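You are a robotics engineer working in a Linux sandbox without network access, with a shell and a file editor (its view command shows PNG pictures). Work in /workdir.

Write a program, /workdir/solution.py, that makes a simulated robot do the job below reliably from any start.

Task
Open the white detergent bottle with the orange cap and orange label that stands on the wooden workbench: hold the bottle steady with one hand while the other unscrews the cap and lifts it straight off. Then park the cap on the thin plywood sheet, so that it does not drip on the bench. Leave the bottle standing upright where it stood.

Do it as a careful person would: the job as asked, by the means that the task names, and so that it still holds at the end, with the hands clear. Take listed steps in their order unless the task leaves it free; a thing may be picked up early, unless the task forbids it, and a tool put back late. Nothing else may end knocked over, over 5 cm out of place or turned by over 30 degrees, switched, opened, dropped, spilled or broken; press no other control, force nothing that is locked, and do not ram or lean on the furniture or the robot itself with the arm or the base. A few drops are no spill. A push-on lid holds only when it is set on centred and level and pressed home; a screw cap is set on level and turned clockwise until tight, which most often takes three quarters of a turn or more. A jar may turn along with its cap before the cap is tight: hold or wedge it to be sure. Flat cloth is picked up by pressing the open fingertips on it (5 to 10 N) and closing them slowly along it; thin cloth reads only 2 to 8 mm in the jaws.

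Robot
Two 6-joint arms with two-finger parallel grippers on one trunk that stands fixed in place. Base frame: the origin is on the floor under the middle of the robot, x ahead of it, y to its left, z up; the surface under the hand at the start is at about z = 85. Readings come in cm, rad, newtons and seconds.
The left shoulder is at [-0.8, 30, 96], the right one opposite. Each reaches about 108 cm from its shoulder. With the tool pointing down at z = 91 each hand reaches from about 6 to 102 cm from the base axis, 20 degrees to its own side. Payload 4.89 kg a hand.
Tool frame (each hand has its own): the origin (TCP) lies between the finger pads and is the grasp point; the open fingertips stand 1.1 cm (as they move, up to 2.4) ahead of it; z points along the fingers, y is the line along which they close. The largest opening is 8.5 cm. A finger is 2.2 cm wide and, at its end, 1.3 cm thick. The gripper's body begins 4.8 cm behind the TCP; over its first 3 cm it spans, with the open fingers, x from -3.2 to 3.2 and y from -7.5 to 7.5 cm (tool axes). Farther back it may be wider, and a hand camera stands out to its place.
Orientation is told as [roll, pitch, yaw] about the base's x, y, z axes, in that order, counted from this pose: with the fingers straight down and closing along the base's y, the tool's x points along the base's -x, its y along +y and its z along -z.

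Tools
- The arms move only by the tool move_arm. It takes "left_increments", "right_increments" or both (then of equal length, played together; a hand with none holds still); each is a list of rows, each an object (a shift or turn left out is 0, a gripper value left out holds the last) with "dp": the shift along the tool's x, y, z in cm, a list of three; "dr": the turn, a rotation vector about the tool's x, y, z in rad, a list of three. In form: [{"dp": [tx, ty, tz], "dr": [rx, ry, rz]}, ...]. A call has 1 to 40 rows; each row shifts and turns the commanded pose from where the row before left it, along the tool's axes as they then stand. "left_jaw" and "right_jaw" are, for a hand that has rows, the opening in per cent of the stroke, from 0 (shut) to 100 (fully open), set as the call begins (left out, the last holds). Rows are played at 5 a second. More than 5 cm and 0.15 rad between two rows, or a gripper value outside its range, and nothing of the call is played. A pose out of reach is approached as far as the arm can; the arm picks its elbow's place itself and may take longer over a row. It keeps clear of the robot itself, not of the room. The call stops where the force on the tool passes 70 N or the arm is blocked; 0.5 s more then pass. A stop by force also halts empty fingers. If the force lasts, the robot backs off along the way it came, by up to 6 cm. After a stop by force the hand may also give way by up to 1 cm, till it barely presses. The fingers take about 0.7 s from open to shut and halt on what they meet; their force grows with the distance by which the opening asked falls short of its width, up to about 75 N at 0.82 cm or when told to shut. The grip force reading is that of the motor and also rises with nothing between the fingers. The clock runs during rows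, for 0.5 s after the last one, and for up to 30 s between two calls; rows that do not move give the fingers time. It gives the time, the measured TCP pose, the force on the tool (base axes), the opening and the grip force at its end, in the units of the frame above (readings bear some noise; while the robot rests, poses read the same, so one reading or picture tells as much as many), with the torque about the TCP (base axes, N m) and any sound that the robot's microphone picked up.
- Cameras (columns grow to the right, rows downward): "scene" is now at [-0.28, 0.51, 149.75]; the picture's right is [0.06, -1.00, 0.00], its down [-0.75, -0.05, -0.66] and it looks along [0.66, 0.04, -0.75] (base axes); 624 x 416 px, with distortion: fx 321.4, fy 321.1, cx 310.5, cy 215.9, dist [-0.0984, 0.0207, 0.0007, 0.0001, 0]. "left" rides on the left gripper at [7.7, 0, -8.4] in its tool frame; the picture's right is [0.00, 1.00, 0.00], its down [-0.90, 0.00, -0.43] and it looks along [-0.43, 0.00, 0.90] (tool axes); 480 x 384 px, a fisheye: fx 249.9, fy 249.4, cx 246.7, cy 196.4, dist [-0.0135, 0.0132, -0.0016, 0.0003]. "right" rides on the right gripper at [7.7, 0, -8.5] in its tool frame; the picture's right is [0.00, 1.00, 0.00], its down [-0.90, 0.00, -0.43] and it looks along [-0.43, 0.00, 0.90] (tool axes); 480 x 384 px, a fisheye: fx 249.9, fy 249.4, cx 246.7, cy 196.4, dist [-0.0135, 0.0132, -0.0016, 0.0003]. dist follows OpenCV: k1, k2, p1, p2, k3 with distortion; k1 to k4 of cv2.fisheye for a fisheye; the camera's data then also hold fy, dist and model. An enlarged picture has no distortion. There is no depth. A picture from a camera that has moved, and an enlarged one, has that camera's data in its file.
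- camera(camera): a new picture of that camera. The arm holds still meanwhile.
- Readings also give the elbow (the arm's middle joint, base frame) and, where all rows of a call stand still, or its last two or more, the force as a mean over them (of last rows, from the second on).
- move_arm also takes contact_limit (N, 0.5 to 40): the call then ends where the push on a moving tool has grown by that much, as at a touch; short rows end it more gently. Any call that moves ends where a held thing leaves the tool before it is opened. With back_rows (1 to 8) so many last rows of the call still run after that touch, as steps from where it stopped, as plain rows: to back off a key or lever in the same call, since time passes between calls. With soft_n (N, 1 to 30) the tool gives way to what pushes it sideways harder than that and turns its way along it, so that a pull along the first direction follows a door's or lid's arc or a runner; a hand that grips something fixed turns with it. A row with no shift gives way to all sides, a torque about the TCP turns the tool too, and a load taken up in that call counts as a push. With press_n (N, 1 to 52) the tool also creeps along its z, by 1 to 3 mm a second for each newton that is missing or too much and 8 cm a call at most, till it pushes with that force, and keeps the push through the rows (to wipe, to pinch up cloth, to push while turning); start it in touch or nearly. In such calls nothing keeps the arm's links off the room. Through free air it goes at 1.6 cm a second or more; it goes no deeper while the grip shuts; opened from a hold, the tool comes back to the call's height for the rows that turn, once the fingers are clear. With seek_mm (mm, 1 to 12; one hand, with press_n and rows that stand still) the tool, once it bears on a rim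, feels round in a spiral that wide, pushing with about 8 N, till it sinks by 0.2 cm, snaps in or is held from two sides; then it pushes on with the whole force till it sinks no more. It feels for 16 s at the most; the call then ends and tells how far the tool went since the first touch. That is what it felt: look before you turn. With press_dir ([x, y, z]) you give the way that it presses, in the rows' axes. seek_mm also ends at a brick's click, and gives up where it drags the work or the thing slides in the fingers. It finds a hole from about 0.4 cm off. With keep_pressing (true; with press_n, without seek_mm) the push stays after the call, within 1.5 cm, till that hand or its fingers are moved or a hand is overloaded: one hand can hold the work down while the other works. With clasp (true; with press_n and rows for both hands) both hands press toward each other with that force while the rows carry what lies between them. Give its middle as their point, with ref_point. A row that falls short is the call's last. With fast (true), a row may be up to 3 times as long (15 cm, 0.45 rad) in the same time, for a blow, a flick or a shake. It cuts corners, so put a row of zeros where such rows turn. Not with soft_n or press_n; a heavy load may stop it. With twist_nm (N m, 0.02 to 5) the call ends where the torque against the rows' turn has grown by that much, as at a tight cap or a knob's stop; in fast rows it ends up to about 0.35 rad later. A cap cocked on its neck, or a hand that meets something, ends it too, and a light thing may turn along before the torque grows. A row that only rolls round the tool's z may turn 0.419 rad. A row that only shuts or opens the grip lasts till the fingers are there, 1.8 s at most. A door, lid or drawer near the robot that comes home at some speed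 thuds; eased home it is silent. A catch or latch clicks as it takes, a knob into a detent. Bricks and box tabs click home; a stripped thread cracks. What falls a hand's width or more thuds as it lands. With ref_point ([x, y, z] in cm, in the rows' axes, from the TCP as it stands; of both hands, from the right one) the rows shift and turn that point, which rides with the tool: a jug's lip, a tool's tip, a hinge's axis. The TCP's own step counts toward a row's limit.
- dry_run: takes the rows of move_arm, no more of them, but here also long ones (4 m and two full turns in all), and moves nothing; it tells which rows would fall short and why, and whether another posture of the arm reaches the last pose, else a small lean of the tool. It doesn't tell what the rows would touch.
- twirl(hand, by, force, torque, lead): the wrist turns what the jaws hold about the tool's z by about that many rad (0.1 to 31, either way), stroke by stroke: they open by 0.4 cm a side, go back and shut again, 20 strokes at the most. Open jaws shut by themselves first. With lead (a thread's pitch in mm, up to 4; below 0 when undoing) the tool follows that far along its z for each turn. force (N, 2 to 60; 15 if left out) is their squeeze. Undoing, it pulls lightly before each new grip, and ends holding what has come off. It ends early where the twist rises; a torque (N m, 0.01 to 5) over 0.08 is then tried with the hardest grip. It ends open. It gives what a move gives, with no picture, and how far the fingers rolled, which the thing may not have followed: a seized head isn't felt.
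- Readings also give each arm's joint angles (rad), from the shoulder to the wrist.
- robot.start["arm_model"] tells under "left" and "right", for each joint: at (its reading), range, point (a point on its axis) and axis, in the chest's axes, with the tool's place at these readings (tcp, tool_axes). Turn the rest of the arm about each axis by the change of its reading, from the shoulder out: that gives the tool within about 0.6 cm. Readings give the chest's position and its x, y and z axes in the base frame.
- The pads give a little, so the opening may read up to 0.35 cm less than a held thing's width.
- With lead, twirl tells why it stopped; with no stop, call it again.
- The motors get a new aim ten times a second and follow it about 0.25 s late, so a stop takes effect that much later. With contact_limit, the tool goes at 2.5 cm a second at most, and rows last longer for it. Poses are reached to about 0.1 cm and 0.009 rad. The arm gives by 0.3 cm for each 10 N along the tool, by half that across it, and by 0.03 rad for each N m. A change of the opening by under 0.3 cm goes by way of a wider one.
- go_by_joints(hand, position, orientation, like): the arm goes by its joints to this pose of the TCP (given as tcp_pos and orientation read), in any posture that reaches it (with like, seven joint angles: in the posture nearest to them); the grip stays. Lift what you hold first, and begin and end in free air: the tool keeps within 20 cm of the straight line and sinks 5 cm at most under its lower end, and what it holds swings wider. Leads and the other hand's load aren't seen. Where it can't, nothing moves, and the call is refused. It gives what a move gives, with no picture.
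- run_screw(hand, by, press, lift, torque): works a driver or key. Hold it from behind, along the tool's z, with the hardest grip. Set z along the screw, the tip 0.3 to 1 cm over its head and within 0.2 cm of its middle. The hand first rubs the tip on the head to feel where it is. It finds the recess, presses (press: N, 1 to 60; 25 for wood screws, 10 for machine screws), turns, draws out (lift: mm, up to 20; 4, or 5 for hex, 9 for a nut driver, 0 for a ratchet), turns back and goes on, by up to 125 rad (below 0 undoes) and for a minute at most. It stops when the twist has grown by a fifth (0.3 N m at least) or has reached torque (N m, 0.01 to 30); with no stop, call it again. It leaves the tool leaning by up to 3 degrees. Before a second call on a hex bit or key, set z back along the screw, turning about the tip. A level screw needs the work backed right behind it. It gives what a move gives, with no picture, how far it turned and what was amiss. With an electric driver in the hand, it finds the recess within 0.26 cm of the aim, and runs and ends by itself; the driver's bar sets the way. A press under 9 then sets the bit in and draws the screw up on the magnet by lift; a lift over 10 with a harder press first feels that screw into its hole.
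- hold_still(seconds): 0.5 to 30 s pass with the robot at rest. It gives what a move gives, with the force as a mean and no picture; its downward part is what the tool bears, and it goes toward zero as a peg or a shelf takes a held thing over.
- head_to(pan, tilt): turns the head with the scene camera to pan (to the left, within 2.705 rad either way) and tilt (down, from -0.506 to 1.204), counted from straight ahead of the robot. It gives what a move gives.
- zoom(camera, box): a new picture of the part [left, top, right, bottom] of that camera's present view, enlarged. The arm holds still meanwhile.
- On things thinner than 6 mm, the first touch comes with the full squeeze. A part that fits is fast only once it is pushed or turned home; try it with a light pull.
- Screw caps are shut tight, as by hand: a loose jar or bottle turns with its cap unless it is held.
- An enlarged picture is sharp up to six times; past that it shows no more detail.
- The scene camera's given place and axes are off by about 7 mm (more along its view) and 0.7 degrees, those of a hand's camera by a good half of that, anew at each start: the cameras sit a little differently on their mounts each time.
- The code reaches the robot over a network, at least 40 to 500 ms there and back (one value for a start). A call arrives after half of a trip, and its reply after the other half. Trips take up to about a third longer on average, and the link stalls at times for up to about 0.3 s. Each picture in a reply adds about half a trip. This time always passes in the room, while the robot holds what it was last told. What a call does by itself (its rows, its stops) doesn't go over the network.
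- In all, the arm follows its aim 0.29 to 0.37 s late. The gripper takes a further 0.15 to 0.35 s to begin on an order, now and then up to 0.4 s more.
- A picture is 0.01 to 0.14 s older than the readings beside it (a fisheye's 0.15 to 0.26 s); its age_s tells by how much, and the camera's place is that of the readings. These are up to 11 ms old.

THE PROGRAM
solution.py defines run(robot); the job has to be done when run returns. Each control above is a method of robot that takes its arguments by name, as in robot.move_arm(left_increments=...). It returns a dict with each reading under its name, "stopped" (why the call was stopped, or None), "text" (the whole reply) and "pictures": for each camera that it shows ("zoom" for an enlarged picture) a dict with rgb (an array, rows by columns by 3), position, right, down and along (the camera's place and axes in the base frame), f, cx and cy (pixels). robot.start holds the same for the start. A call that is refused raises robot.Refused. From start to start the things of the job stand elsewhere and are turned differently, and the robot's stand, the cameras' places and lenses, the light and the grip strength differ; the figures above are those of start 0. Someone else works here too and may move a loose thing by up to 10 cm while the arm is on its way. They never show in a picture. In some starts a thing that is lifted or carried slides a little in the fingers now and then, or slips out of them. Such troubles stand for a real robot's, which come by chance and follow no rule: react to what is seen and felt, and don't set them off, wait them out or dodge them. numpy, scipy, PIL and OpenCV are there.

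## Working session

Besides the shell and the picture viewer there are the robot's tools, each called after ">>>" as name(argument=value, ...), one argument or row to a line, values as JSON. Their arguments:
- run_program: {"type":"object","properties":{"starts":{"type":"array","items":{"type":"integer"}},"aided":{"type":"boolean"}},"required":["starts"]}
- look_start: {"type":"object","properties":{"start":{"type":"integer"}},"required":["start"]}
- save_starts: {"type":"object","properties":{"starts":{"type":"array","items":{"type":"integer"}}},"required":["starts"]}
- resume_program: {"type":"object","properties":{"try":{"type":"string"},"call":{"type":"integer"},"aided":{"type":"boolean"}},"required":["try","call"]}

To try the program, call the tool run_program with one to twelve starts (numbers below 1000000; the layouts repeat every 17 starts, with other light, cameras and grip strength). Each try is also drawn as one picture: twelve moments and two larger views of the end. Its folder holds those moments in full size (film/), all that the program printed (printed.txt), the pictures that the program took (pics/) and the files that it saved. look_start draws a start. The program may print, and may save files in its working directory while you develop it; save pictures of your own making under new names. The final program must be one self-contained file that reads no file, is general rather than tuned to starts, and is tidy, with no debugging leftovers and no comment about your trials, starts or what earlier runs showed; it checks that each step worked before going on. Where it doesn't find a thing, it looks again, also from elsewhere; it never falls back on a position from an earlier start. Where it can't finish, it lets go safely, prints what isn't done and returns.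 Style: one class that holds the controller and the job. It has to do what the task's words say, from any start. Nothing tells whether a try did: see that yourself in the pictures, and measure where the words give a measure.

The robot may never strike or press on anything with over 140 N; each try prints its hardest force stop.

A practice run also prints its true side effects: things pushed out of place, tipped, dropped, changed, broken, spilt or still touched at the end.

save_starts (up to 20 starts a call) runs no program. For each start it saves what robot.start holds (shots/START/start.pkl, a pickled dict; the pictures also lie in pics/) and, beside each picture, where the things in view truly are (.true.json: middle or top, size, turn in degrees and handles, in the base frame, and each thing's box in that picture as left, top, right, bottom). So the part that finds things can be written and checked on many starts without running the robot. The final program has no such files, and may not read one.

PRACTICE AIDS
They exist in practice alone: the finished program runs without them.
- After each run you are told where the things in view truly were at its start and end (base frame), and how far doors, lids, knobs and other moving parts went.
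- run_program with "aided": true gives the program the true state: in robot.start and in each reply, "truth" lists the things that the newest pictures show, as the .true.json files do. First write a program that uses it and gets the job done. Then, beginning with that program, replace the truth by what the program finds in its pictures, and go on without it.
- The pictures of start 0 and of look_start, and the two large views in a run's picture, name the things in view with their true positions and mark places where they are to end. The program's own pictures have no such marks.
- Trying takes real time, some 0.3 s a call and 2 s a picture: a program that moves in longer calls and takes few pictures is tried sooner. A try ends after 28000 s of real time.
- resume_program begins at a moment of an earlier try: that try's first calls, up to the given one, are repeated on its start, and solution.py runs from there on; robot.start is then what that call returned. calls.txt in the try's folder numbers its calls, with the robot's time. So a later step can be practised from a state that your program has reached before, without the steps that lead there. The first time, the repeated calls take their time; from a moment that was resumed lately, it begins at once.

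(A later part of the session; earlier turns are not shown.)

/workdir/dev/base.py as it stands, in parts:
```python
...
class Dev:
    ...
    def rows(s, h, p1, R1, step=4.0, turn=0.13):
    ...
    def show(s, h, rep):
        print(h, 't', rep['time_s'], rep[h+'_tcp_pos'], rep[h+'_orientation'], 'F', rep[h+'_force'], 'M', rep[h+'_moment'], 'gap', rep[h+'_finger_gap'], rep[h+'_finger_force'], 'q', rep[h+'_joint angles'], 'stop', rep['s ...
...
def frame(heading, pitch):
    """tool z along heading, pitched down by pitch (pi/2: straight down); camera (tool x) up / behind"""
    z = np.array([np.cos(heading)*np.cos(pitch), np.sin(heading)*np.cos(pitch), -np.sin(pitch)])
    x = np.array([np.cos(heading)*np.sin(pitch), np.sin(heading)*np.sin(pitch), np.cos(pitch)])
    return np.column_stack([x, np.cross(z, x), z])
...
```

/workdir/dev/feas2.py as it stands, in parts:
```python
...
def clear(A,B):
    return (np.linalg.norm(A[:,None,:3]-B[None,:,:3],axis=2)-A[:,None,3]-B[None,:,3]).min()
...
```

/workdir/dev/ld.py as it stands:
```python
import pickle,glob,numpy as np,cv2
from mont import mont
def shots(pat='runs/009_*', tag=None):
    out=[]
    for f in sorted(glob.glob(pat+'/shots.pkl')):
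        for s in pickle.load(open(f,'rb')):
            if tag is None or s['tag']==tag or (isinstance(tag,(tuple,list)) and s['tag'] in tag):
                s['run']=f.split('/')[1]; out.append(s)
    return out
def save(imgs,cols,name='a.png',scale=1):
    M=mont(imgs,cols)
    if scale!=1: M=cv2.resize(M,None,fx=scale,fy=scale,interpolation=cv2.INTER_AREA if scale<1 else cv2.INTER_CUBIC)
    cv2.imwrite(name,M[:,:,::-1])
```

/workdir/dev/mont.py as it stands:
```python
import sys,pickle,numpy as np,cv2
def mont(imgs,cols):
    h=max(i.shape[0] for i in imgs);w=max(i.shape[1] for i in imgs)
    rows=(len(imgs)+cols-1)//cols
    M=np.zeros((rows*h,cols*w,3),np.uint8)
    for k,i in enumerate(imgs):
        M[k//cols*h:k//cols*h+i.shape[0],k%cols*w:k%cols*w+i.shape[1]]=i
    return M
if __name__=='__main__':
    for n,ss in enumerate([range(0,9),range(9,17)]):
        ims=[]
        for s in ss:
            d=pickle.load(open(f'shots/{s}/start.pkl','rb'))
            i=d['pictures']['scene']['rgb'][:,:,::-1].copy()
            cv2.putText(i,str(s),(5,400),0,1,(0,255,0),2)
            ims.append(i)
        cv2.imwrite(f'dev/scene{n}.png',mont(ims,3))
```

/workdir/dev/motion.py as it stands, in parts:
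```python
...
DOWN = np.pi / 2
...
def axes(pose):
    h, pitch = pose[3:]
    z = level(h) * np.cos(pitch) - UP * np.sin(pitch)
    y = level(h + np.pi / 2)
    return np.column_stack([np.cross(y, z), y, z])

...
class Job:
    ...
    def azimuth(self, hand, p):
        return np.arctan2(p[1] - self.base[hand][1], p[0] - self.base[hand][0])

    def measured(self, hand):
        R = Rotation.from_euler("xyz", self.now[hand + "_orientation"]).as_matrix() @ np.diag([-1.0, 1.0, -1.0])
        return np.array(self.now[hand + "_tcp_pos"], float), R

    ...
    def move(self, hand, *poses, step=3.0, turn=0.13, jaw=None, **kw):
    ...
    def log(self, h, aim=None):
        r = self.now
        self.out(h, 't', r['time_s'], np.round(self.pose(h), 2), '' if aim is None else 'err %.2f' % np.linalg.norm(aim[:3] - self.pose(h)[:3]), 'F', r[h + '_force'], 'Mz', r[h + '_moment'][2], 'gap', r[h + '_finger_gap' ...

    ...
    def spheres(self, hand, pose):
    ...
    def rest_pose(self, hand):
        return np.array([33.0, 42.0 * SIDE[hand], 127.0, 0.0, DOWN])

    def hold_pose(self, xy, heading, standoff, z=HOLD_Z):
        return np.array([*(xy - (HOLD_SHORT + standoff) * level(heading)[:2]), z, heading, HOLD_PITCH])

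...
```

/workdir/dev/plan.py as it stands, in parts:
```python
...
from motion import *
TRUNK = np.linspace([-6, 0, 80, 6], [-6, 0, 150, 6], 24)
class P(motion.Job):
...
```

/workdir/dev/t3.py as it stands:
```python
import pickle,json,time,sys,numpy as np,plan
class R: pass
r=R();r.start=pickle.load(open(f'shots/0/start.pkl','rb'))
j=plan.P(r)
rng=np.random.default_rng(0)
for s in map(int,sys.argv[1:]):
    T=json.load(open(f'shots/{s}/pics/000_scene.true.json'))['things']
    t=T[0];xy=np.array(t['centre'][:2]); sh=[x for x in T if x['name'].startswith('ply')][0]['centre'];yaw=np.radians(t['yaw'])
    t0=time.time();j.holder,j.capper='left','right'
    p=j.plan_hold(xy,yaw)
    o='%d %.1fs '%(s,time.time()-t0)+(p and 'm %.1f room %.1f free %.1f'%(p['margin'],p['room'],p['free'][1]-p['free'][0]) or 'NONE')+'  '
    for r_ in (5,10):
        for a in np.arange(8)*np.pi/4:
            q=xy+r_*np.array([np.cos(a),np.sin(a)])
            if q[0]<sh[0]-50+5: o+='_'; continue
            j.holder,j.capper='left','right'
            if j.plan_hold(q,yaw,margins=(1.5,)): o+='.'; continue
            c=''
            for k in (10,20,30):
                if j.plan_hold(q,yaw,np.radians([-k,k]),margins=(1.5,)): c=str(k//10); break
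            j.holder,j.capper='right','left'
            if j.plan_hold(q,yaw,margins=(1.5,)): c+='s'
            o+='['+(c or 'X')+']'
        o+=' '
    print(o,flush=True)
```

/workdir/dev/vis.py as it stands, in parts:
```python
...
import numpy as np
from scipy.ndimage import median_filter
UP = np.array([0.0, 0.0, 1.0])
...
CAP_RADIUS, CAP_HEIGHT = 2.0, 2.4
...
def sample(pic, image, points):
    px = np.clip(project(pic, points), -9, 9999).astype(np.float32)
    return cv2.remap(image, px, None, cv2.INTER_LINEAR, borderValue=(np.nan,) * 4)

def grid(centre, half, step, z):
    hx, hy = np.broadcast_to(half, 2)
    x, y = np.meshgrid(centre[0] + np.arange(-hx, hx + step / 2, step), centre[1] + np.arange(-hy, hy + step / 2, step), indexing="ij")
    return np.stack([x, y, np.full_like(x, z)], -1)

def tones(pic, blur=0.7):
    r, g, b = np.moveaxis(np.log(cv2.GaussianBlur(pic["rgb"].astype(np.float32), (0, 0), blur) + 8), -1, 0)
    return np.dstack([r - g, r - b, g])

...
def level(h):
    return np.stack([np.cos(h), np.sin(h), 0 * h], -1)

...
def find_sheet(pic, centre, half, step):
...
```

```bash
cd /workdir/dev && python - <<'E'
import pickle,json,time,sys,numpy as np,plan
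from plan import *
class R: pass
r=R();r.start=pickle.load(open(f'shots/0/start.pkl','rb'))
j=plan.P(r)
for s,h in ((6,24),(14,-19),(16,7),(9,22)):
    T=json.load(open(f'shots/{s}/pics/000_scene.true.json'))['things']
    xy=np.array(T[0]['centre'][:2])
    for so in (0,4):
        o=j.spheres('left',j.hold_pose(xy,np.radians(h),so))
        g=cdist(o[:,:3],TRUNK[:,:3])-o[:,3:]-6
        a,b=np.unravel_index(g.argmin(),g.shape); print(s,so,g.min().round(1),a,o[a].round(1))
    for hh in np.linspace(j.azimuth('left',xy),np.radians(h),5):
        o=j.spheres('left',j.hold_pose(xy,hh,16))
        g=cdist(o[:,:3],TRUNK[:,:3])-o[:,3:]-6
        a,b=np.unravel_index(g.argmin(),g.shape); print('   ',round(hh,2),g.min().round(1),a,o[a].round(1))
E
ls ../runs/009_start6/; cat ../runs/009_start6/log.txt | cut -c1-110 | sed -n 9,16p
```

```text
6 0 0.4 30 [  7.    2.5 117.8   7. ]
6 4 -1.5 30 [  5.3   2.3 117.3   7. ]
    -1.02 11.9 30 [ 13.   16.1 132.2   7. ]
    -0.66 4.6 30 [  5.4  13.4 130.8   7. ]
    -0.3 -0.8 30 [  0.5  10.3 127.5   7. ]
    0.06 -4.2 30 [ -1.3   7.3 123.9   7. ]
    0.42 -6.5 29 [ 5.00e-01 -1.00e-01  1.11e+02  7.00e+00]
14 0 2.2 26 [  7.2   6.9 106.7   6.7]
14 4 0.5 29 [7.500e+00 1.000e-01 1.125e+02 7.000e+00]
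    -1.09 9.1 30 [ 13.6  10.1 126.9   7. ]
    -0.9 5.0 30 [  9.7   8.9 126.3   7. ]
    -0.71 1.3 30 [  6.2   7.3 124.8   7. ]
    -0.52 -2.1 29 [  3.5   5.5 122.3   7. ]
    -0.33 -4.8 30 [  1.5   3.3 118.8   7. ]
16 0 0.9 29 [  6.9   5.  121.8   7. ]
16 4 -0.9 29 [  4.7   5.7 122.7   7. ]
    -1.01 12.6 30 [ 13.   17.1 132.9   7. ]
    -0.72 6.6 29 [  6.7  15.  132.1   7. ]
    -0.44 2.1 29 [  1.9  12.8 130.1   7. ]
    -0.16 -1.3 30 [ -0.7  10.4 127.4   7. ]
    0.12 -3.5 29 [ -1.6   8.4 125.1   7. ]
9 0 3.8 30 [  9.1   7.4 124.7   7. ]
9 4 2.1 30 [  6.9   7.8 125.4   7. ]
    -0.89 15.8 30 [ 15.1  19.6 134.    7. ]
    -0.57 8.5 30 [  7.8  16.4 133.1   7. ]
    -0.25 3.4 30 [  2.9  13.7 131.    7. ]
    0.06 0.3 30 [  0.8  11.4 128.7   7. ]
    0.38 -1.8 30 [  1.2   8.6 125.9   7. ]
calls.txt
film
film.png
log.txt
pics
printed.txt
shots.pkl
solution.py
right t 18.8 [ 45.84 -23.76 117.07   2.16   1.56] err 0.07 F [-0.7, -0.8, 0.5] Mz -0.03 gap 8.53 0.0 stop None
left t 28.7 [ 44.48 -32.65  97.55   0.42   0.35] err 0.14 F [-0.9, 0.1, -0.2] Mz -0.02 gap 8.53 0.1 stop None 
   truth watch ('det', [50.1, -30.1, 97.4], -156.0, 0) ('lid', [50.1, -30.1, 108.9], -156.0, 0) ('ply', [86.3,
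left t 31.4 [ 48.3  -30.83  97.44   0.42   0.35] err 0.17 F [0.3, -0.1, 0.1] Mz -0.02 gap 8.53 0.1 stop None 
left t 33.8 [ 48.27 -30.76  97.45   0.42   0.35]  F [0.0, -1.1, 0.5] Mz -0.02 gap 6.12 64.8 stop None 
   truth held ('det', [50.1, -30.0, 97.4], -156.0, 0) ('lid', [50.1, -29.9, 109.0], -156.0, 0) ('ply', [86.3, 
right t 39.9 [ 49.93 -29.59 116.36  -1.13   1.22] err 0.07 F [-0.3, 0.4, 0.4] Mz 0.01 gap 5.9 0.0 stop None 
right t 43.2 [ 49.95 -29.66 110.27  -1.14   1.22] err 0.06 F [0.0, -0.4, -0.5] Mz -0.02 gap 5.9 0.0 stop None 
```

```bash
cd /workdir && (cat dev/motion.py | sed '/^def run(robot)/,$d'; cat <<'E'
def run(robot):
    import re
    j = Job(robot)
    p = j.pose('right'); p[2] = 127
    j.move('right', p, j.rest_pose('right'), np.array([20, -75, 127, -1, DOWN]))
    p = j.pose('left'); p[2] = 127
    j.move('left', p, j.rest_pose('left'))
    def dry(hand, poses):
        p, R = j.measured(hand); rows = []
        for pose in poses:
            R1 = axes(pose)
            rows.append({"dp": (R.T @ (pose[:3] - p)).tolist(), "dr": Rotation.from_matrix(R.T @ R1).as_rotvec().tolist()})
            p, R = pose[:3], R1
        return robot.dry_run(**{hand + '_increments': rows})
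    def near(pose):
        o = j.spheres('left', pose)
        if o is None: return None
        g = np.hypot(o[:, 0] + 6, o[:, 1]) - o[:, 3]
        return round(float(g.min()), 1), int(g.argmin()), o[g.argmin()].round(1).tolist()
    for xy in ([50, -30], [52, -46], [50, -15], [50, 0], [60, -35]):
        xy = np.array(xy, float); easy = j.azimuth('left', xy)
        for h in (-0.6, -0.3, 0, 0.3, 0.6):
            poses = [j.hold_pose(xy, easy, 10, 120)] + [j.hold_pose(xy, x, 0) for x in np.linspace(easy, h, 6)] + [j.hold_pose(xy, h, s) for s in range(1, 34)]
            rep = dry('left', poses)
            m = re.search(r'\(row (\d+): ([^;]*)', rep['text'])
            print(xy, h, m and (int(m[1]) - 7, m[2][:38], near(poses[int(m[1]) - 1])) or ('ok', min(near(p) or (99,) for p in poses)))
E
) > solution.py
```

```text
(no output)
```

>>> run_program(
  starts=[0],
  aided=true,
)

```text
start 0: the program ran to its end; ended at 10 s after 27 calls; force stops 0; side effects: none; picture: runs/011_start0/film.png
truly, at the start (base frame, cm): detergent bottle middle [59.9, -26.6, 97.4], turned -65.0 degrees; lid middle [59.9, -26.6, 108.9], turned -65.0 degrees; plywood sheet middle [91.3, 20.7, 85.1], turned -74.0 degrees
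truly, at the end (base frame, cm): detergent bottle middle [59.9, -26.6, 97.4], turned -65.0 degrees; lid middle [59.9, -26.6, 108.9], turned -65.0 degrees; plywood sheet middle [91.3, 20.7, 85.1], turned -74.0 degrees
[ 50. -30.] -0.6 ('ok', (2.5, 64, [1.0, 3.6, 106.5, 5.3]))
[ 50. -30.] -0.3 (30, "the arm would meet the robot's body", (1.2, 59, [-2.9, -5.7, 97.0, 5.3]))
[ 50. -30.] 0 (0, 'the arm would meet the other arm', (7.0, 29, [7.4, 4.2, 120.5, 7.0]))
[ 50. -30.] 0.3 (-1, 'the arm would meet the other arm', (6.9, 29, [7.3, 4.0, 120.3, 7.0]))
[ 50. -30.] 0.6 (-1, 'the arm would meet the other arm', (6.2, 30, [6.8, 3.4, 119.2, 7.0]))
[ 52. -46.] -0.6 (12, 'the arm would meet the other arm', (6.3, 29, [6.3, 4.9, 121.7, 7.0]))
[ 52. -46.] -0.3 (-1, 'the arm would meet the other arm', (9.2, 26, [7.9, 7.6, 108.7, 6.7]))
[ 52. -46.] 0 (-2, 'the arm would meet the other arm', (9.0, 25, [7.8, 7.5, 108.4, 6.7]))
[ 52. -46.] 0.3 (-2, 'the arm would meet the other arm', (7.7, 26, [6.9, 6.5, 105.2, 6.7]))
[ 52. -46.] 0.6 (-3, 'the arm would meet the other arm', (8.8, 25, [7.6, 7.4, 108.1, 6.7]))
[ 50. -15.] -0.6 ('ok', (13.9, 64, [5.0, 15.8, 105.8, 5.3]))
[ 50. -15.] -0.3 (26, "the arm would meet the robot's body", (0.6, 64, [-0.1, 0.5, 106.5, 5.3]))
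[ 50. -15.] 0 (26, "the arm would meet the robot's body", (0.2, 57, [-1.9, -3.7, 102.0, 5.3]))
[ 50. -15.] 0.3 (27, 'the arm would meet the other arm', (6.0, 29, [-5.8, 13.0, 128.4, 7.0]))
[ 50. -15.] 0.6 (1, 'the arm would meet the other arm', (8.5, 30, [6.6, 9.0, 126.7, 7.0]))
[50.  0.] -0.6 (16, "the arm would meet the robot's body", None)
[50.  0.] -0.3 ('ok', (11.2, 63, [-1.1, 15.8, 105.8, 5.3]))
[50.  0.] 0 (24, "the arm would meet the robot's body", (0.3, 64, [-0.4, 0.0, 106.5, 5.3]))
[50.  0.] 0.3 (29, "the arm would meet the robot's body", (1.1, 59, [-2.3, -5.2, 111.3, 5.3]))
[50.  0.] 0.6 ('ok', (3.4, 30, [-4.9, 10.3, 126.2, 7.0]))
[ 60. -35.] -0.6 ('ok', (10.1, 29, [4.4, 13.6, 131.0, 7.0]))
[ 60. -35.] -0.3 ('ok', (4.5, 29, [-0.4, 10.0, 127.1, 7.0]))
[ 60. -35.] 0 (2, 'the arm would meet the other arm', (10.4, 25, [9.0, 8.2, 110.0, 6.7]))
[ 60. -35.] 0.3 (1, 'the arm would meet the other arm', (9.8, 25, [9.1, 6.6, 105.1, 6.7]))
[ 60. -35.] 0.6 (0, 'joint 3 at its end (1 is at the should', None)
```

```bash
cd /workdir/dev && sed -i 's/\[-6, 0, 80, 6\], \[-6, 0, 150, 6\], 24/[-6, 0, 80, 1.5], [-6, 0, 150, 1.5], 24/' plan.py && (python t3.py 0 1 2 3 4 5 6 7 8 > /tmp/a.txt & python t3.py 9 10 11 12 13 14 15 16 > /tmp/b.txt; wait; cat /tmp/a.txt /tmp/b.txt)
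```

```text
0 0.1s m 4.0 room 15.0 free 4.4  ........ ........ 
1 0.2s m 4.0 room 15.0 free 4.4  ........ ........ 
2 0.2s m 4.0 room 11.5 free 4.4  ......[1][1] [1].....[2][3] 
3 0.1s m 4.0 room 15.0 free 4.4  ........ ........ 
4 0.1s m 4.0 room 15.0 free 4.4  ........ ........ 
5 0.1s m 4.0 room 15.0 free 4.4  ...._... ...___.. 
6 1.2s m 1.5 room 4.5 free 4.4  ....[1][2][2]. ...._[2][3][1] 
7 0.2s m 4.0 room 15.0 free 4.4  ........ ........ 
8 0.1s m 4.0 room 15.0 free 4.4  ........ ...___.. 
9 0.5s m 4.0 room 11.0 free 4.4  ........ ...._... 
10 0.2s m 4.0 room 15.0 free 4.4  ........ ........ 
11 0.2s m 4.0 room 15.0 free 4.4  ...._... ...___.. 
12 0.2s m 4.0 room 14.5 free 4.4  ........ ...[s][s]... 
13 0.1s m 4.0 room 15.0 free 4.4  .......[1] [2].....[2][X] 
14 1.1s m 2.5 room 3.0 free 2.2  ...[1][3][3][1][1] [1]..___[3][X] 
15 0.2s m 4.0 room 15.0 free 4.4  ........ ........ 
16 0.4s m 4.0 room 3.0 free 2.7  ...___.. ...___[3]. 
```

```bash
cd /workdir/dev && cat >> vis.py <<'E'

def centroid(outline):
    m = cv2.moments(outline)
    return np.array([m["m10"], m["m01"]]) / m["m00"]

def onto(eye, points, z):
    return eye + (points - eye) * ((z - eye[2]) / (points[..., 2:] - eye[2]))

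def cap_outline(eye, middle, axis, z):
    across = null_space([axis]).T
    ring = CAP_RADIUS * level(np.linspace(0, 2 * np.pi, 24))[:, :2] @ across
    rims = middle + np.vstack([ring + side * CAP_HEIGHT / 2 * axis for side in (-1, 1)])
    return cv2.convexHull(onto(eye, rims, z)[:, :2].astype(np.float32))

def find_loose(pic, centre, half, floor, step):
    eye, z = pic["position"], floor + CAP_HEIGHT / 2
    plane = grid(centre, half + 4, step, z)
    red = sample(pic, tones(pic)[..., 0].copy(), plane)
    red[np.isnan(red)] = np.nanmedian(red)
    n = int(2 / step)
    red -= cv2.resize(median_filter(red[::n, ::n], 9), red.shape)
    orange = binary_fill_holes(red > 0.22).astype(np.uint8)
    orange = cv2.morphologyEx(orange, cv2.MORPH_OPEN, cv2.getStructuringElement(cv2.MORPH_ELLIPSE, (int(1.6 / step) | 1,) * 2))
    postures = [(UP, z)] + [(level(a), floor + CAP_RADIUS) for a in np.radians(np.arange(0, 180, 10))]
    found = []
    for contour in cv2.findContours(orange, cv2.RETR_EXTERNAL, cv2.CHAIN_APPROX_NONE)[0]:
        blob = cv2.convexHull(plane[contour[:, 0, 1], contour[:, 0, 0], :2].astype(np.float32))
        if cv2.contourArea(blob) < 5:
            continue
        for axis, height in postures:
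            middle = onto(eye, np.array([*centroid(blob), z]), height)
            middle[:2] += centroid(blob) - centroid(cap_outline(eye, middle, axis, z))
            model = cap_outline(eye, middle, axis, z)
            shared = cv2.intersectConvexConvex(blob, model)[0]
            found.append((shared / (cv2.contourArea(blob) + cv2.contourArea(model) - shared), middle, axis, cv2.contourArea(blob)/cv2.contourArea(model)))
    return sorted(found, key=lambda f: -f[0])
E
sed -i 's/from scipy.ndimage import median_filter/from scipy.ndimage import median_filter, binary_fill_holes\nfrom scipy.linalg import null_space/' vis.py
python - <<'E'
from ld import *; from vis import *
import time,json
np.set_printoptions(precision=2,suppress=True)
for tag in ('parked','end','sheet3'):
  for s in shots('runs/009_*',tag):
    if 'lid' not in s['truth']: continue
    T=s['truth']['lid']; c=np.array(T['centre'][:2])
    t0=time.time()
    B=find_loose(s,c,8 if tag=='parked' else 45,85.2,0.1 if tag=='parked' else 0.2)
    if not B: print(tag,s['run'],'none',c); continue
    b=B[0]; o=[x for x in B if np.linalg.norm(x[1][:2]-c)>6]; sd=[x for x in B if x[2][2]==0][0]
    print(tag,s['run'],'%.2f'%b[0],b[1][:2]-c,b[2],'area %.2f side %.2f'%(b[3],sd[0]),'| other',o and ('%.2f'%o[0][0],o[0][1]),'%.1fs'%(time.time()-t0))
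for tag in ('hover','down','sheet2','sheet3'):
  for s in shots('runs/009_*',tag)[:6]:
    if 'plywood sheet' not in s['truth']: continue
    T=s['truth']['plywood sheet']; c=np.array(T['centre'][:2])
    B=find_sheet(s,c,15,0.25)
    b=B[0]; o=[x for x in B if np.linalg.norm(x[1]-b[1])>8][0]
    print(tag,s['run'],'%.2f'%b[0],b[1]-c,np.degrees(b[2]).round(),'e %.2f s %.2f'%b[3:],'| other %.2f'%o[0])
E
```

```text
parked 009_start1 0.92 [0.71 0.45] [0. 0. 1.] area 0.92 side 0.87 | other [] 0.1s
parked 009_start12 0.92 [-0.35 -0.19] [0. 0. 1.] area 0.92 side 0.87 | other [] 0.0s
parked 009_start13 0.85 [-0.8  -0.65] [-0.17  0.98  0.  ] area 0.92 side 0.85 | other [] 0.0s
parked 009_start14 none [ 70.4 -17.8]
parked 009_start16 0.93 [0.04 0.02] [0. 0. 1.] area 0.93 side 0.87 | other [] 0.0s
parked 009_start3 none [ 62.6 -17.4]
parked 009_start4 0.89 [ 0.03 -0.06] [0. 0. 1.] area 0.89 side 0.86 | other [] 0.0s
parked 009_start5 0.88 [-0.4   0.01] [0. 0. 1.] area 0.88 side 0.86 | other [] 0.0s
parked 009_start6 none [53.2 16.8]
parked 009_start7 0.90 [-0.11 -0.59] [0. 0. 1.] area 0.90 side 0.87 | other [] 0.0s
parked 009_start8 0.89 [ 0.18 -0.1 ] [0. 0. 1.] area 0.89 side 0.86 | other [] 0.0s
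end 009_start1 0.90 [-2.12  0.14] [0.34 0.94 0.  ] area 0.95 side 0.90 | other [] 0.2s
end 009_start12 0.82 [-1.84  0.93] [0.17 0.98 0.  ] area 0.84 side 0.82 | other [] 0.1s
end 009_start13 0.90 [-0.75  0.74] [0.34 0.94 0.  ] area 0.93 side 0.90 | other ('0.54', array([ 78.94, -32.39,  87.2 ])) 0.2s
end 009_start14 0.86 [-0.95  0.94] [-0.17  0.98  0.  ] area 0.89 side 0.86 | other ('0.79', array([ 57.55, -48.9 ,  87.2 ])) 0.1s
end 009_start16 0.88 [-0.71 -1.15] [0.34 0.94 0.  ] area 0.89 side 0.88 | other ('0.58', array([ 55.14, -29.53,  87.2 ])) 0.1s
end 009_start3 0.86 [-0.11 -1.07] [0.64 0.77 0.  ] area 0.91 side 0.86 | other [] 0.1s
end 009_start4 0.88 [ 2.22 -0.56] [0.34 0.94 0.  ] area 0.89 side 0.88 | other ('0.22', array([43.81, 43.47, 87.2 ])) 0.1s
end 009_start5 0.86 [0.16 1.21] [0.34 0.94 0.  ] area 0.90 side 0.86 | other ('0.64', array([ 54.36, -11.78,  87.2 ])) 0.1s
end 009_start6 0.85 [-1.78 -0.11] [0. 1. 0.] area 0.93 side 0.85 | other ('0.37', array([ 54.64, -28.72,  87.2 ])) 0.1s
end 009_start7 0.86 [-0.23 -0.57] [0.34 0.94 0.  ] area 0.87 side 0.86 | other [] 0.1s
end 009_start8 0.87 [-0.86  2.8 ] [0.34 0.94 0.  ] area 0.90 side 0.87 | other ('0.25', array([41.73, 45.24, 87.2 ])) 0.1s
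sheet3 009_start1 0.90 [-2.28  0.1 ] [0.34 0.94 0.  ] area 0.96 side 0.90 | other [] 0.1s
sheet3 009_start12 0.84 [-1.96  0.81] [0.17 0.98 0.  ] area 0.87 side 0.84 | other [] 0.1s
sheet3 009_start13 0.90 [-0.94  0.62] [0.34 0.94 0.  ] area 0.97 side 0.90 | other [] 0.1s
sheet3 009_start14 0.89 [-1.15  0.86] [-0.17  0.98  0.  ] area 0.98 side 0.89 | other [] 0.1s
sheet3 009_start16 0.90 [-0.88 -1.23] [0.34 0.94 0.  ] area 0.96 side 0.90 | other [] 0.1s
sheet3 009_start3 0.89 [-0.14 -1.06] [-0.17  0.98  0.  ] area 0.97 side 0.89 | other [] 0.1s
sheet3 009_start4 0.91 [ 2.05 -0.66] [0.34 0.94 0.  ] area 0.96 side 0.91 | other [] 0.1s
sheet3 009_start5 0.90 [-0.06  1.16] [0.34 0.94 0.  ] area 0.98 side 0.90 | other [] 0.1s
sheet3 009_start6 none [53.2 16.8]
sheet3 009_start7 0.91 [-0.43 -0.66] [0.34 0.94 0.  ] area 0.96 side 0.91 | other [] 0.1s
sheet3 009_start8 0.91 [-0.99  2.72] [0.34 0.94 0.  ] area 0.96 side 0.91 | other [] 0.1s
hover 009_start1 1.83 [ 14.85 -14.13] 84.0 e -3.64 s -3.64 | other 1.57
hover 009_start12 1.63 [14.83 -9.47] 80.0 e -3.69 s -3.55 | other 1.33
hover 009_start13 1.49 [ 14.75 -11.3 ] 86.0 e -3.70 s -3.46 | other 1.42
hover 009_start14 2.17 [-11.5    2.25] 0.0 e -3.38 s -3.69 | other 2.05
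hover 009_start16 1.75 [ 14.73 -10.15] 82.0 e -3.67 s -3.62 | other 1.39
hover 009_start3 3.10 [-0.69  0.59] 16.0 e -2.84 s -3.96 | other 2.47
down 009_start1 -9.00 [-45. -45.] 0.0 e -6.00 s -2.30 | other -9.00
down 009_start12 -9.00 [-45. -45.] 0.0 e -6.21 s -2.30 | other -9.00
down 009_start13 -9.00 [-45. -45.] 0.0 e -6.21 s -2.30 | other -9.00
down 009_start14 -9.00 [-45. -45.] 0.0 e -5.78 s -2.30 | other -9.00
down 009_start16 -9.00 [-45. -45.] 0.0 e -6.21 s -2.30 | other -9.00
down 009_start3 -9.00 [-45. -45.] 0.0 e -6.21 s -2.30 | other -9.00
sheet2 009_start1 3.37 [-1.1  0.2] 16.0 e -2.52 s -3.93 | other 2.46
sheet2 009_start12 3.01 [-1.48  0.62] 16.0 e -2.73 s -3.83 | other 2.19
sheet2 009_start13 3.44 [0.59 0.69] 16.0 e -2.49 s -3.96 | other 2.48
sheet2 009_start14 3.47 [0.82 0.76] 16.0 e -2.54 s -4.01 | other 2.54
sheet2 009_start16 3.45 [ 0.17 -1.51] 16.0 e -2.53 s -3.99 | other 2.54
sheet2 009_start3 3.39 [ 0.34 -1.2 ] 16.0 e -2.51 s -3.93 | other 2.47
sheet3 009_start1 3.28 [-1.1  0.2] 16.0 e -2.52 s -3.87 | other 2.37
sheet3 009_start12 3.20 [-1.    0.76] 16.0 e -2.60 s -3.87 | other 2.32
sheet3 009_start13 3.33 [0.59 0.69] 16.0 e -2.49 s -3.88 | other 2.40
sheet3 009_start14 3.48 [0.82 0.76] 16.0 e -2.52 s -4.00 | other 2.50
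sheet3 009_start16 3.36 [ 0.17 -1.51] 16.0 e -2.51 s -3.91 | other 2.48
sheet3 009_start3 3.39 [ 0.34 -1.2 ] 16.0 e -2.51 s -3.93 | other 2.50/workdir/dev/vis.py:155: RuntimeWarning: All-NaN slice encountered
  red[np.isnan(red)] = np.nanmedian(red)
```

```bash
cd /workdir && grep -h -o "stop [^N].*" runs/009_*/log.txt | sed 's/[0-9.]\+/#/g' | sort | uniq -c | cut -c1-260; cat > dev/sol.py <<'E'
"""Unscrew the detergent bottle's cap with two hands and park it on the plywood sheet.

Lengths are in cm and angles in rad, in the base frame. A hand's pose is
[x, y, z, heading, pitch]: the fingers point along the heading, tilted down by
the pitch, and close along the level line across it.
"""
import cv2
import numpy as np
from scipy.ndimage import binary_fill_holes, maximum_filter1d, median_filter
from scipy.spatial.distance import cdist
from scipy.spatial.transform import Rotation

UP = np.array([0.0, 0.0, 1.0])
DOWN = np.pi / 2

# The things of the job.
BENCH_Z = 85.0
BODY_HALF_LENGTH, BODY_HALF_WIDTH = 5.0, 3.1
CAP_TOP, CAP_HEIGHT, CAP_RADIUS, THREAD_LEAD = BENCH_Z + 25.1, 2.4, 1.9, 0.07
SHEET_SIDE, SHEET_Z = 34.3, BENCH_Z + 0.3

# The robot.
HOLDER, CAPPER = "left", "right"
SIDE = {"left": 1, "right": -1}
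UPPER_ARM, FOREARM, WRIST_IN, WRIST_OUT, TOOL = 42.5, 39.2, 13.4, 10.0, 24.2
HAND_CAMERA = np.array([7.7, 0.0, -8.4])
MAST = np.linspace([-6, 0, 80, 1.5], [-6, 0, 150, 1.5], 24)

# The grips.
HOLD_Z, HOLD_PITCH, HOLD_SHORT = BENCH_Z + 12.5, np.radians(20), 1.8
CAP_PITCH, CAP_OPENING, HOVER, STROKE = np.radians(70), 70, 7.0, 2.8


# ---------------------------------------------------------------- geometry

def wrap(angle):
    return (angle + np.pi) % (2 * np.pi) - np.pi


def level(heading):
    return np.stack([np.cos(heading), np.sin(heading), np.zeros_like(heading)], -1)


def distance(a, b):
    return np.linalg.norm(a - b, axis=-1)


def tool_axes(pose):
    z = level(pose[3]) * np.cos(pose[4]) - UP * np.sin(pose[4])
    y = level(pose[3] + np.pi / 2)
    return np.column_stack([np.cross(y, z), y, z])


def between(poses, step, turn):
    """The path through `poses` in short steps, without its first pose."""
    path = []
    for a, b in zip(poses, poses[1:]):
        count = int(max(distance(a[:3], b[:3]) / step, distance(a[3:], b[3:]) / turn)) + 1
        path += list(np.linspace(a, b, count + 1)[1:])
    return path


def raised(pose, height):
    return pose + [0, 0, height, 0, 0]


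def rest_pose(hand):
    return np.array([33.0, 42.0 * SIDE[hand], BENCH_Z + 42, 0.0, DOWN])


def lookout_pose(hand):
    return np.array([45.0, 28.0 * SIDE[hand], BENCH_Z + 42, -0.4 * SIDE[hand], 1.1])


def hold_pose(xy, heading, standoff=0.0, z=HOLD_Z):
    """The hand round the body of the bottle at xy, or `standoff` short of that."""
    return np.array([*(xy - (HOLD_SHORT + standoff) * level(heading)[:2]), z, heading, HOLD_PITCH])


def cap_pose(xy, top, heading):
    """The hand round a level cap whose top is at height `top`."""
    pose = np.array([*xy, top - 0.8, heading, CAP_PITCH])
    pose[:3] -= 1.1 * tool_axes(pose)[:, 2]
    return pose


def view_pose(xy, heading):
    """The hand with its camera straight above the bottle at xy."""
    return np.array([*(xy + HAND_CAMERA[0] * level(heading)[:2]), CAP_TOP + HOVER, heading, DOWN])


def spheres(links):
    """Rows [x, y, z, radius] that fill links given as (end, end, radius)."""
    return np.vstack([np.linspace([*a, radius], [*b, radius], int(distance(a, b) / 3) + 2) for a, b, radius in links])


def bottle_spheres(xy, yaw):
    foot, along = np.array([*xy, BENCH_Z]), (BODY_HALF_LENGTH - BODY_HALF_WIDTH) * level(yaw)
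    return spheres([(foot + along, foot + along + 16 * UP, 4), (foot - along, foot - along + 16 * UP, 4),
                    (foot + 16 * UP, foot + 22 * UP, 3.6)])


def arm_spheres(hand, base, pose):
    """The space that an arm takes up with its hand at `pose`; None where it does not reach with ease."""
    side, axes = SIDE[hand], tool_axes(pose)
    fingers = axes[:, 2]
    wrist = pose[:3] - TOOL * fingers
    x, y, _ = wrist - base
    if np.hypot(x, y) < WRIST_IN + 5:
        return None
    swing = np.arctan2(y, x) + side * np.arcsin(WRIST_IN / np.hypot(x, y))
    outward, inward = level(swing), -side * level(swing + np.pi / 2)
    link = side * np.cross(inward, fingers)
    if np.linalg.norm(link) < 0.24:
        return None
    link /= np.linalg.norm(link)
    knuckle = wrist - WRIST_OUT * link
    forearm_end = knuckle - WRIST_IN * inward
    out, up = (forearm_end - base) @ outward, (forearm_end - base)[2]
    stretch = (out ** 2 + up ** 2 - UPPER_ARM ** 2 - FOREARM ** 2) / (2 * UPPER_ARM * FOREARM)
    roll = np.arctan2(np.cross(axes[:, 0], link) @ fingers, -link @ axes[:, 0])
    if not -0.92 < stretch < 0.94 or abs(roll) > 2.95:
        return None
    lean = np.arctan2(out, up) - np.arctan2(FOREARM * np.sqrt(1 - stretch ** 2), UPPER_ARM + FOREARM * stretch)
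    elbow = base + UPPER_ARM * (outward * np.sin(lean) + UP * np.cos(lean))
    gripper = [((0, 0, -26), (0, 0, -16), 5.3), ((0, 0, -16), (0, 0, -8), 4.2), ((0, -5.5, -5), (0, 5.5, -5), 2.2),
               ((0, 5, -3), (0, 5, 0), 1.1), ((0, -5, -3), (0, -5, 0), 1.1), ((0, 0, 0), (0, 0, 1), 2.4),
               ((-4.5, 0, -8.5), HAND_CAMERA, 2.5)]
    return spheres([(base - 16 * UP, base, 7.5), (base, base + 15 * inward, 7.2),
                    (base + 13.8 * inward, elbow + 13.8 * inward, 6.7), (elbow + 15 * inward, elbow, 7),
                    (elbow, forearm_end, 5.5), (forearm_end - 2 * inward, knuckle, 5.3), (knuckle - 2 * link, wrist, 5.3)]
                   + [(pose[:3] + axes @ a, pose[:3] + axes @ b, radius) for a, b, radius in gripper])


# ---------------------------------------------------------------- vision

def project(picture, points):
    """The pixels at which points of the base frame appear."""
    rays = points - picture["position"]
    depth = np.maximum(rays @ picture["along"], 1e-3)
    x, y = rays @ picture["right"] / depth, rays @ picture["down"] / depth
    r = np.hypot(x, y) + 1e-9
    k = picture.get("dist")
    if k is None:
        scale = 1.0
    elif picture.get("model") == "fisheye":
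        angle = np.arctan(r)
        scale = angle * np.polyval([*k[::-1], 1], angle ** 2) / r
    else:
        scale = np.polyval([k[4], k[1], k[0], 1], np.minimum(r ** 2, 3))
    return np.stack([picture["cx"] + picture["f"] * scale * x,
                     picture["cy"] + picture.get("fy", picture["f"]) * scale * y], -1)


def tones(picture):
    """A function that gives redness, yellowness and brightness (as logarithms) at a grid of points; NaN out of view."""
    red, green, blue = cv2.split(np.log(cv2.GaussianBlur(picture["rgb"].astype(np.float32), (0, 0), 0.6) + 8))
    image = np.dstack([red - green, red - blue, green])

    def at(points):
        pixels = np.clip(project(picture, points), -9, 9999).astype(np.float32)
        return cv2.remap(image, pixels, None, cv2.INTER_LINEAR, borderValue=(np.nan,) * 4)
    return at


def grid(centre, half, step, z):
    offsets = np.arange(-half, half + step / 2, step)
    x, y = np.meshgrid(centre[0] + offsets, centre[1] + offsets, indexing="ij")
    return np.dstack([x, y, np.full_like(x, z)])


def brush(size, step):
    return cv2.getStructuringElement(cv2.MORPH_ELLIPSE, (int(size / step) | 1,) * 2)


def plan_view(picture, centre, half, step, z):
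    """A level plane seen from above: its points, their tones less those usual round them, and where it is out of view."""
    plane = grid(centre, half, step, z)
    view = tones(picture)(plane)
    unseen = np.isnan(view[..., 0])
    view[unseen] = 0 if unseen.all() else np.median(view[~unseen], 0)
    skip = int(2 / step)
    usual = cv2.resize(median_filter(view[::skip, ::skip], (11, 11, 1)), unseen.shape)
    return plane, view - usual, unseen


def find_capped_bottle(picture):
    """Where an orange cap stands on a white shoulder at the bottle's height, or None."""
    at = tones(picture)
    feet = grid((65, 0), 70, 0.4, BENCH_Z)
    feet = feet[np.abs(feet[:, 0, 0] - 65) < 35]
    across = np.cross(feet - picture["position"], UP)
    across /= np.linalg.norm(across, axis=-1, keepdims=True) + 1e-9

    def probe(*spots):
        return np.array([at(feet + aside * across + height * UP) for aside, height in spots])
    cap = probe((0, 23), (0, 25), (-1.1, 24), (1.1, 24)).mean(0)
    around = probe((-3.1, 24), (3.1, 24), (-2.4, 28), (2.4, 28), (0, 29.5)).max(0)
    shoulder = probe((0, 19), (-1.3, 16.5), (1.3, 16.5), (0, 14.5)).max(0)
    orange, white = (cap - around)[..., 0], (cap - shoulder)[..., 1]
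    score = cv2.GaussianBlur(np.nan_to_num(np.minimum(orange, white / 4) + 0.2 * orange, nan=-1), (0, 0), 1.5)
    return feet.reshape(-1, 3)[score.argmax(), :2] if score.max() > 0.2 else None


def bottle_stands(picture, xy):
    """Whether a white shoulder and neck rise above the bench near xy."""
    at = tones(picture)
    wood = np.median(at(grid(xy, 15, 1, BENCH_Z))[..., 1])
    column = np.array([at(grid(xy, 4, 0.5, BENCH_Z + height))[..., 1] for height in (15, 17, 19, 21)])
    return bool((column.max(0) < wood - 0.15).any())


def find_cap_rim(picture, near):
    """Middle and apparent radius of the cap on the bottle, seen from above; the radius is NaN unless it is round."""
    at = tones(picture)
    plane, view, _ = plan_view(picture, near, 18, 0.2, CAP_TOP - 0.2)
    r = np.linalg.norm(grid((0, 0), 3, 0.2, 0), axis=-1)
    disc, ring = r < CAP_RADIUS, (r > 2.2) & (r <= 3)
    match = cv2.filter2D(view[..., 0].copy(), -1, disc / disc.sum() - ring / ring.sum())
    if match.max() < 0.12:
        return None
    middle = plane.reshape(-1, 3)[match.argmax()]
    spokes = level(np.linspace(0, 2 * np.pi, 60, endpoint=False))
    radii = np.arange(1.3, 2.8, 0.02)
    terms = np.column_stack([spokes[:, :2], np.ones(len(spokes))])
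    for _ in range(3):
        redness = np.nan_to_num(at(middle + spokes[:, None] * radii[:, None])[..., 0])
        edge = radii[4 + (redness[:, :-8] - redness[:, 8:]).argmax(1)]
        weight = np.ones(len(edge))
        for _ in range(6):
            fit = np.linalg.lstsq(terms * weight[:, None], edge * weight, rcond=None)[0]
            miss = np.abs(terms @ fit - edge)
            weight = 1 / np.hypot(1, miss / 0.05)
        middle = middle + [*fit[:2], 0]
    return middle[:2], fit[2] if np.mean(miss < 0.1) > 0.7 else np.nan


def find_body_yaw(pictures, middles):
    """The direction of the oval body's long axis, from pictures taken above the cap, or None."""
    angles = np.radians(np.r_[-50:51:4, 130:231:4])
    outline = (np.abs(np.cos(angles) / BODY_HALF_LENGTH) ** 2.5 + np.abs(np.sin(angles) / BODY_HALF_WIDTH) ** 2.5) ** -0.4
    yaws = np.radians(np.arange(180.0))
    spokes = level(yaws[:, None] + angles)
    score = np.zeros(len(yaws))
    for picture, middle in zip(pictures, middles):
        at, fits = tones(picture), []
        for centre in grid(middle, 0.45, 0.15, BENCH_Z + 16).reshape(-1, 3):
            for size in (0.97, 1.0, 1.03):
                inside, outside = (at(centre + spokes * (size * outline + d)[:, None]) for d in (-0.15, 0.15))
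                jump = np.nan_to_num(outside - inside)
                fits.append((jump[..., 1].clip(-0.15, 0.15) + 0.3 * np.abs(jump[..., 2]).clip(0, 0.2)).mean(1))
        score += np.max(fits, 0) / len(pictures)
    return yaws[score.argmax()] if score.max() > 0.1 else None


def find_caps(picture, near, half, step, floor):
    """Orange patches shaped like the cap lying at height `floor`, best first: (xy, share of its border that is bare)."""
    eye, z = picture["position"], floor + CAP_HEIGHT / 2
    plane, view, _ = plan_view(picture, near, half, step, z)
    orange = binary_fill_holes(view[..., 0] > 0.22).astype(np.uint8)
    count, labels, stats, centres = cv2.connectedComponentsWithStats(cv2.morphologyEx(orange, cv2.MORPH_OPEN, brush(1.6, step)))
    found = []
    for label in range(1, count):
        patch = labels == label
        xy = plane[patch].mean(0)[:2]
        shear = (xy - eye[:2]) / (eye[2] - z) * CAP_HEIGHT / 2
        shape = np.min([distance(plane[..., :2], xy + t * shear) for t in np.linspace(-1, 1, 7)], 0) < CAP_RADIUS
        overlap = (patch & shape).sum() / (patch | shape).sum()
        inner, outer = (cv2.dilate(patch.astype(np.uint8), brush(size, step)) for size in (2, 4))
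        if overlap > 0.45:
            found.append((overlap, xy, np.mean(np.abs(view[outer > inner, 1]) < 0.2)))
    return [cap[1:] for cap in sorted(found, key=lambda cap: -cap[0])]


def bench_view(picture, centre, half, step):
    """A plan view of the bench, and where something other than wood shows in it."""
    plane, view, unseen = plan_view(picture, centre, half, step, SHEET_Z)
    odd = (np.abs(view) > (0.1, 0.2, 0.3)).any(-1) | unseen
    return plane, view, cv2.morphologyEx(odd.astype(np.uint8), cv2.MORPH_OPEN, brush(0.8, step))


def find_sheet(picture, centre, half, step):
    """The square of smooth wood with four straight edges: its middle, its turn and its lead over any other place."""
    def blur(image, size):
        return cv2.GaussianBlur(image, (0, 0), size / step)

    def mean(image, rows, columns):
        return cv2.blur(image, (int(columns / step) | 1, int(rows / step) | 1))
    plane, view, clutter = bench_view(picture, centre, half + 30, step)
    bare = 1.0 - cv2.dilate(clutter, brush(3, step))
    grain = np.abs(blur(view, 0.3) - blur(view, 1.2)).sum(-1).clip(0, 0.06) * bare
    layers = np.dstack([blur(view, 0.25), grain, bare, plane[..., :2]]).astype(np.float32)
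    reach, inner = round(SHEET_SIDE / 2 / step), SHEET_SIDE - 4
    guesses = []
    for turn in range(0, 90, 2):
        rotation = cv2.getRotationMatrix2D(((len(view) - 1) / 2,) * 2, -turn, 1)
        turned = cv2.warpAffine(layers, rotation, clutter.shape, borderMode=cv2.BORDER_REPLICATE)
        colour, grain, bare, xy = turned[..., :3], turned[..., 3], turned[..., 4], turned[..., 5:]
        edges = []
        for axis, span in enumerate(((0, inner), (inner, 0))):
            slope = (np.gradient(colour, axis=axis) / step).clip(-0.04, 0.04) * bare[..., None]
            line = cv2.dilate(np.abs(mean(slope, *span)).sum(-1), brush(2, step))
            edges += [np.roll(line, side * reach, axis) for side in (-1, 1)]
        share = mean(bare, inner, inner)
        roughness = (mean(grain, inner, inner) + 0.001) / (share + 0.01)
        score = np.log(np.array(edges) + 0.002).mean(0) - 1.5 * np.log(roughness)
        score[(np.abs(xy - centre).max(-1) > half) | (share < 0.55)] = 0
        for _ in range(2):
            middle = xy.reshape(-1, 2)[score.argmax()]
            guesses.append((score.max(), middle, np.radians(turn)))
            score[distance(xy, middle) < 8] = 0
    best, middle, turn = max(guesses, key=lambda guess: guess[0])
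    rival = max((score for score, other, _ in guesses if distance(other, middle) > 8), default=best)
    return middle, turn, best - rival


def inset(sheet, xy):
    """How far xy lies inside the sheet's edges."""
    middle, turn = sheet
    return SHEET_SIDE / 2 - np.abs((xy - middle) @ level(turn + np.array([0, np.pi / 2]))[:, :2].T).max(-1)


def free_spots(picture, sheet):
    """Rows [x, y, room]: places on the sheet, and how far they are from its edges and from what lies on it."""
    plane, _, clutter = bench_view(picture, sheet[0], 30, 0.25)
    room = np.minimum(0.25 * cv2.distanceTransform(1 - clutter, cv2.DIST_L2, 5), inset(sheet, plane[..., :2]))
    spots = np.dstack([plane[..., :2], room])[::4, ::4].reshape(-1, 3)
    return spots[spots[:, 2] > 4]


# ---------------------------------------------------------------- the job

class Job:
    def __init__(self, robot):
        self.robot = robot
        self.now = dict(robot.start)
        chest = np.array(robot.start["chest position"], float)
        self.base = {hand: chest + robot.start["arm_model"][hand]["point"][0] for hand in SIDE}
        self.camera_shift = np.zeros(3)     # correction to the cap hand's camera place, in tool axes
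        self.xy = self.yaw = None           # the bottle
        self.turned = 0.0                   # how far the bottle has been turned to get a grip on it
        self.sheet = self.spots = None
        self.trail = []                     # the holding hand's way in, kept for backing out
        self.false_leads = []               # orange patches that turned out not to be the cap
        self.cap_off = self.cap_parked = False

    # -- readings and moves

    def call(self, name, **arguments):
        reply = getattr(self.robot, name)(**arguments)
        self.now.update(reply)
        return reply

    def gap(self, hand):
        return self.now[hand + "_finger_gap"]

    def measured(self, hand):
        axes = Rotation.from_euler("xyz", self.now[hand + "_orientation"]).as_matrix() * [-1, 1, -1]
        return np.array(self.now[hand + "_tcp_pos"], float), axes

    def pose(self, hand):
        place, axes = self.measured(hand)
        joints = self.now[hand + "_joint angles"]
        wound = SIDE[hand] * (joints[6] - joints[0])
        heading = wound + wrap(np.arctan2(-axes[0, 1], axes[1, 1]) - wound)
        return np.array([*place, heading, np.arctan2(-axes[2, 2], axes[:, 2] @ level(heading))])

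    def rows(self, hand, poses):
        place, axes = self.measured(hand)
        rows = []
        for pose in poses:
            aim = tool_axes(pose)
            rows.append({"dp": (axes.T @ (pose[:3] - place)).tolist(),
                         "dr": Rotation.from_matrix(axes.T @ aim).as_rotvec().tolist()})
            place, axes = pose[:3], aim
        return rows

    def move(self, hand, *poses, step=3.0, turn=0.13, **options):
        """Move a hand through poses. Returns None on arrival, else why it did not arrive."""
        rows = self.rows(hand, between([self.pose(hand), *poses], step, turn))
        for first in range(0, len(rows), 40):
            stopped = self.call("move_arm", **{hand + "_increments": rows[first:first + 40]}, **options)["stopped"]
            if stopped:
                return stopped
        miss = self.pose(hand) - poses[-1]
        return "it fell short" if np.linalg.norm(miss[:3]) > 1.5 or np.linalg.norm(miss[3:]) > 0.2 else None

    def go(self, hand, *poses, **options):
        """A move that has to arrive. It carries on if it is cut short by the cap slipping out."""
        had_cap = self.holds_cap()
        reason = self.move(hand, *poses, **options)
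        if reason and had_cap and not self.holds_cap():
            reason = self.move(hand, *poses[distance(np.array(poses), self.pose(hand)).argmin():], **options)
        if reason:
            raise RuntimeError(f"the {hand} hand was held up ({reason})")

    def set_jaw(self, hand, opening):
        self.call("move_arm", **{hand + "_increments": [{}], hand + "_jaw": opening})

    def open_jaw(self, hand, opening):
        for _ in range(3):
            self.set_jaw(hand, opening)
            if self.gap(hand) > 0.085 * opening - 0.5:
                return
        raise RuntimeError(f"the {hand} hand does not open")

    def holds_cap(self):
        return 1.8 < self.gap(CAPPER) < 5

    def holds_bottle(self):
        return abs(self.gap(HOLDER) - 2 * BODY_HALF_WIDTH) < 0.6

    # -- planning

    def azimuth(self, hand, xy):
        return np.arctan2(xy[1] - self.base[hand][1], xy[0] - self.base[hand][0])

    def fits(self, hand, poses, obstacles=MAST, margin=2.0):
        for pose in poses:
            arm = arm_spheres(hand, self.base[hand], pose)
            if arm is None or (cdist(arm[:, :3], obstacles[:, :3]) - arm[:, 3:] - obstacles[:, 3]).min() < margin:
                return False
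        return True

    def robot_with(self, hand, pose):
        return np.vstack([arm_spheres(hand, self.base[hand], pose), MAST])

    def surroundings(self):
        """What the cap hand has to keep clear of while the other hand rests."""
        return np.vstack([self.robot_with(HOLDER, rest_pose(HOLDER)), bottle_spheres(self.xy, self.yaw)])

    def free_headings(self, obstacles, margin):
        """The longest run of headings in which the cap hand can grip the cap and lift it."""
        best, run = [], []
        for heading in self.azimuth(CAPPER, self.xy) + np.linspace(-2.2, 2.2, 45):
            grip = cap_pose(self.xy, CAP_TOP, heading)
            run = run + [heading] if self.fits(CAPPER, [grip, raised(grip, HOVER)], obstacles, margin) else []
            best = max(best, run, key=len)
        return best

    def way_in(self, heading, obstacles, margin):
        """The holding hand's way: down beside the bottle, round to its narrow side, then straight in."""
        direct = self.azimuth(HOLDER, self.xy)
        arc, standoff = [], 14.0
        for h in np.linspace(direct, heading, int(abs(heading - direct) / 0.1) + 2):
            least = 2.5 + 5 * abs(np.sin(h - heading))
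            while standoff >= least and not self.fits(
                    HOLDER, (hold_pose(self.xy, h, share * standoff) for share in (1, 0.5, 0)), obstacles, margin):
                standoff -= 0.5
            if standoff < least:
                return None
            arc.append(hold_pose(self.xy, h, standoff))
        for standoff in (20, 16, 24, 12, 28):
            high = hold_pose(self.xy, direct, standoff, CAP_TOP + 11)
            if self.fits(HOLDER, between([arc[0], high], 5, 1), obstacles, margin):
                return [high, *arc, hold_pose(self.xy, heading)]
        return None

    def plans(self, yaw, margins=(4.0, 2.5, 1.5)):
        """Ways to hold the bottle, roomiest first: (way in, where the cap hand waits, first and last heading of a stroke)."""
        direct = self.azimuth(HOLDER, self.xy)
        for margin in margins:
            for heading in direct + np.array(sorted(wrap(yaw + np.array([0, np.pi]) - direct), key=abs)):
                hold = hold_pose(self.xy, heading)
                if not self.fits(HOLDER, [hold]):
                    continue
                free = self.free_headings(self.robot_with(HOLDER, hold), min(margin, 2.0))
                if len(free) < 9:
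                    continue
                span = min(STROKE, free[-1] - free[0])
                first = np.clip(self.azimuth(CAPPER, self.xy) - span / 2, free[0], free[-1] - span)
                options = []
                for waiting in (first + span, *np.linspace(free[-1], free[0], 5)):
                    wait = cap_pose(self.xy, CAP_TOP + HOVER, waiting)
                    way = self.way_in(heading, self.robot_with(CAPPER, wait), margin)
                    if way:
                        options.append((way, wait, (first, first + span)))
                yield from sorted(options, key=lambda option: -min(10, distance(option[0][-2][:2], self.xy)))

    def grip_at(self, xy, floor):
        """A pose in which the cap hand can take or leave the cap at xy, or None."""
        obstacles = self.surroundings()
        for aside in sorted(np.linspace(-2.1, 2.1, 15), key=abs):
            grip = cap_pose(xy, floor + CAP_HEIGHT, self.azimuth(CAPPER, xy) + aside)
            if self.fits(CAPPER, [raised(grip, HOVER), grip], obstacles):
                return grip
        return None

    def parking_pose(self):
        """The roomiest spot on the sheet that the cap hand reaches."""
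        merit = np.minimum(self.spots[:, 2], 9) - 0.05 * distance(self.spots[:, :2], self.base[CAPPER][:2])
        for spot in self.spots[np.argsort(-merit)]:
            grip = self.grip_at(spot[:2], SHEET_Z)
            if grip is not None:
                return grip
        raise RuntimeError("no free spot on the sheet is in reach")

    def route(self, goal, low=False):
        """The cap hand's straight way to `goal` (if `low`, at the goal's height), raised where the bottle is in the way."""
        obstacles = self.surroundings()
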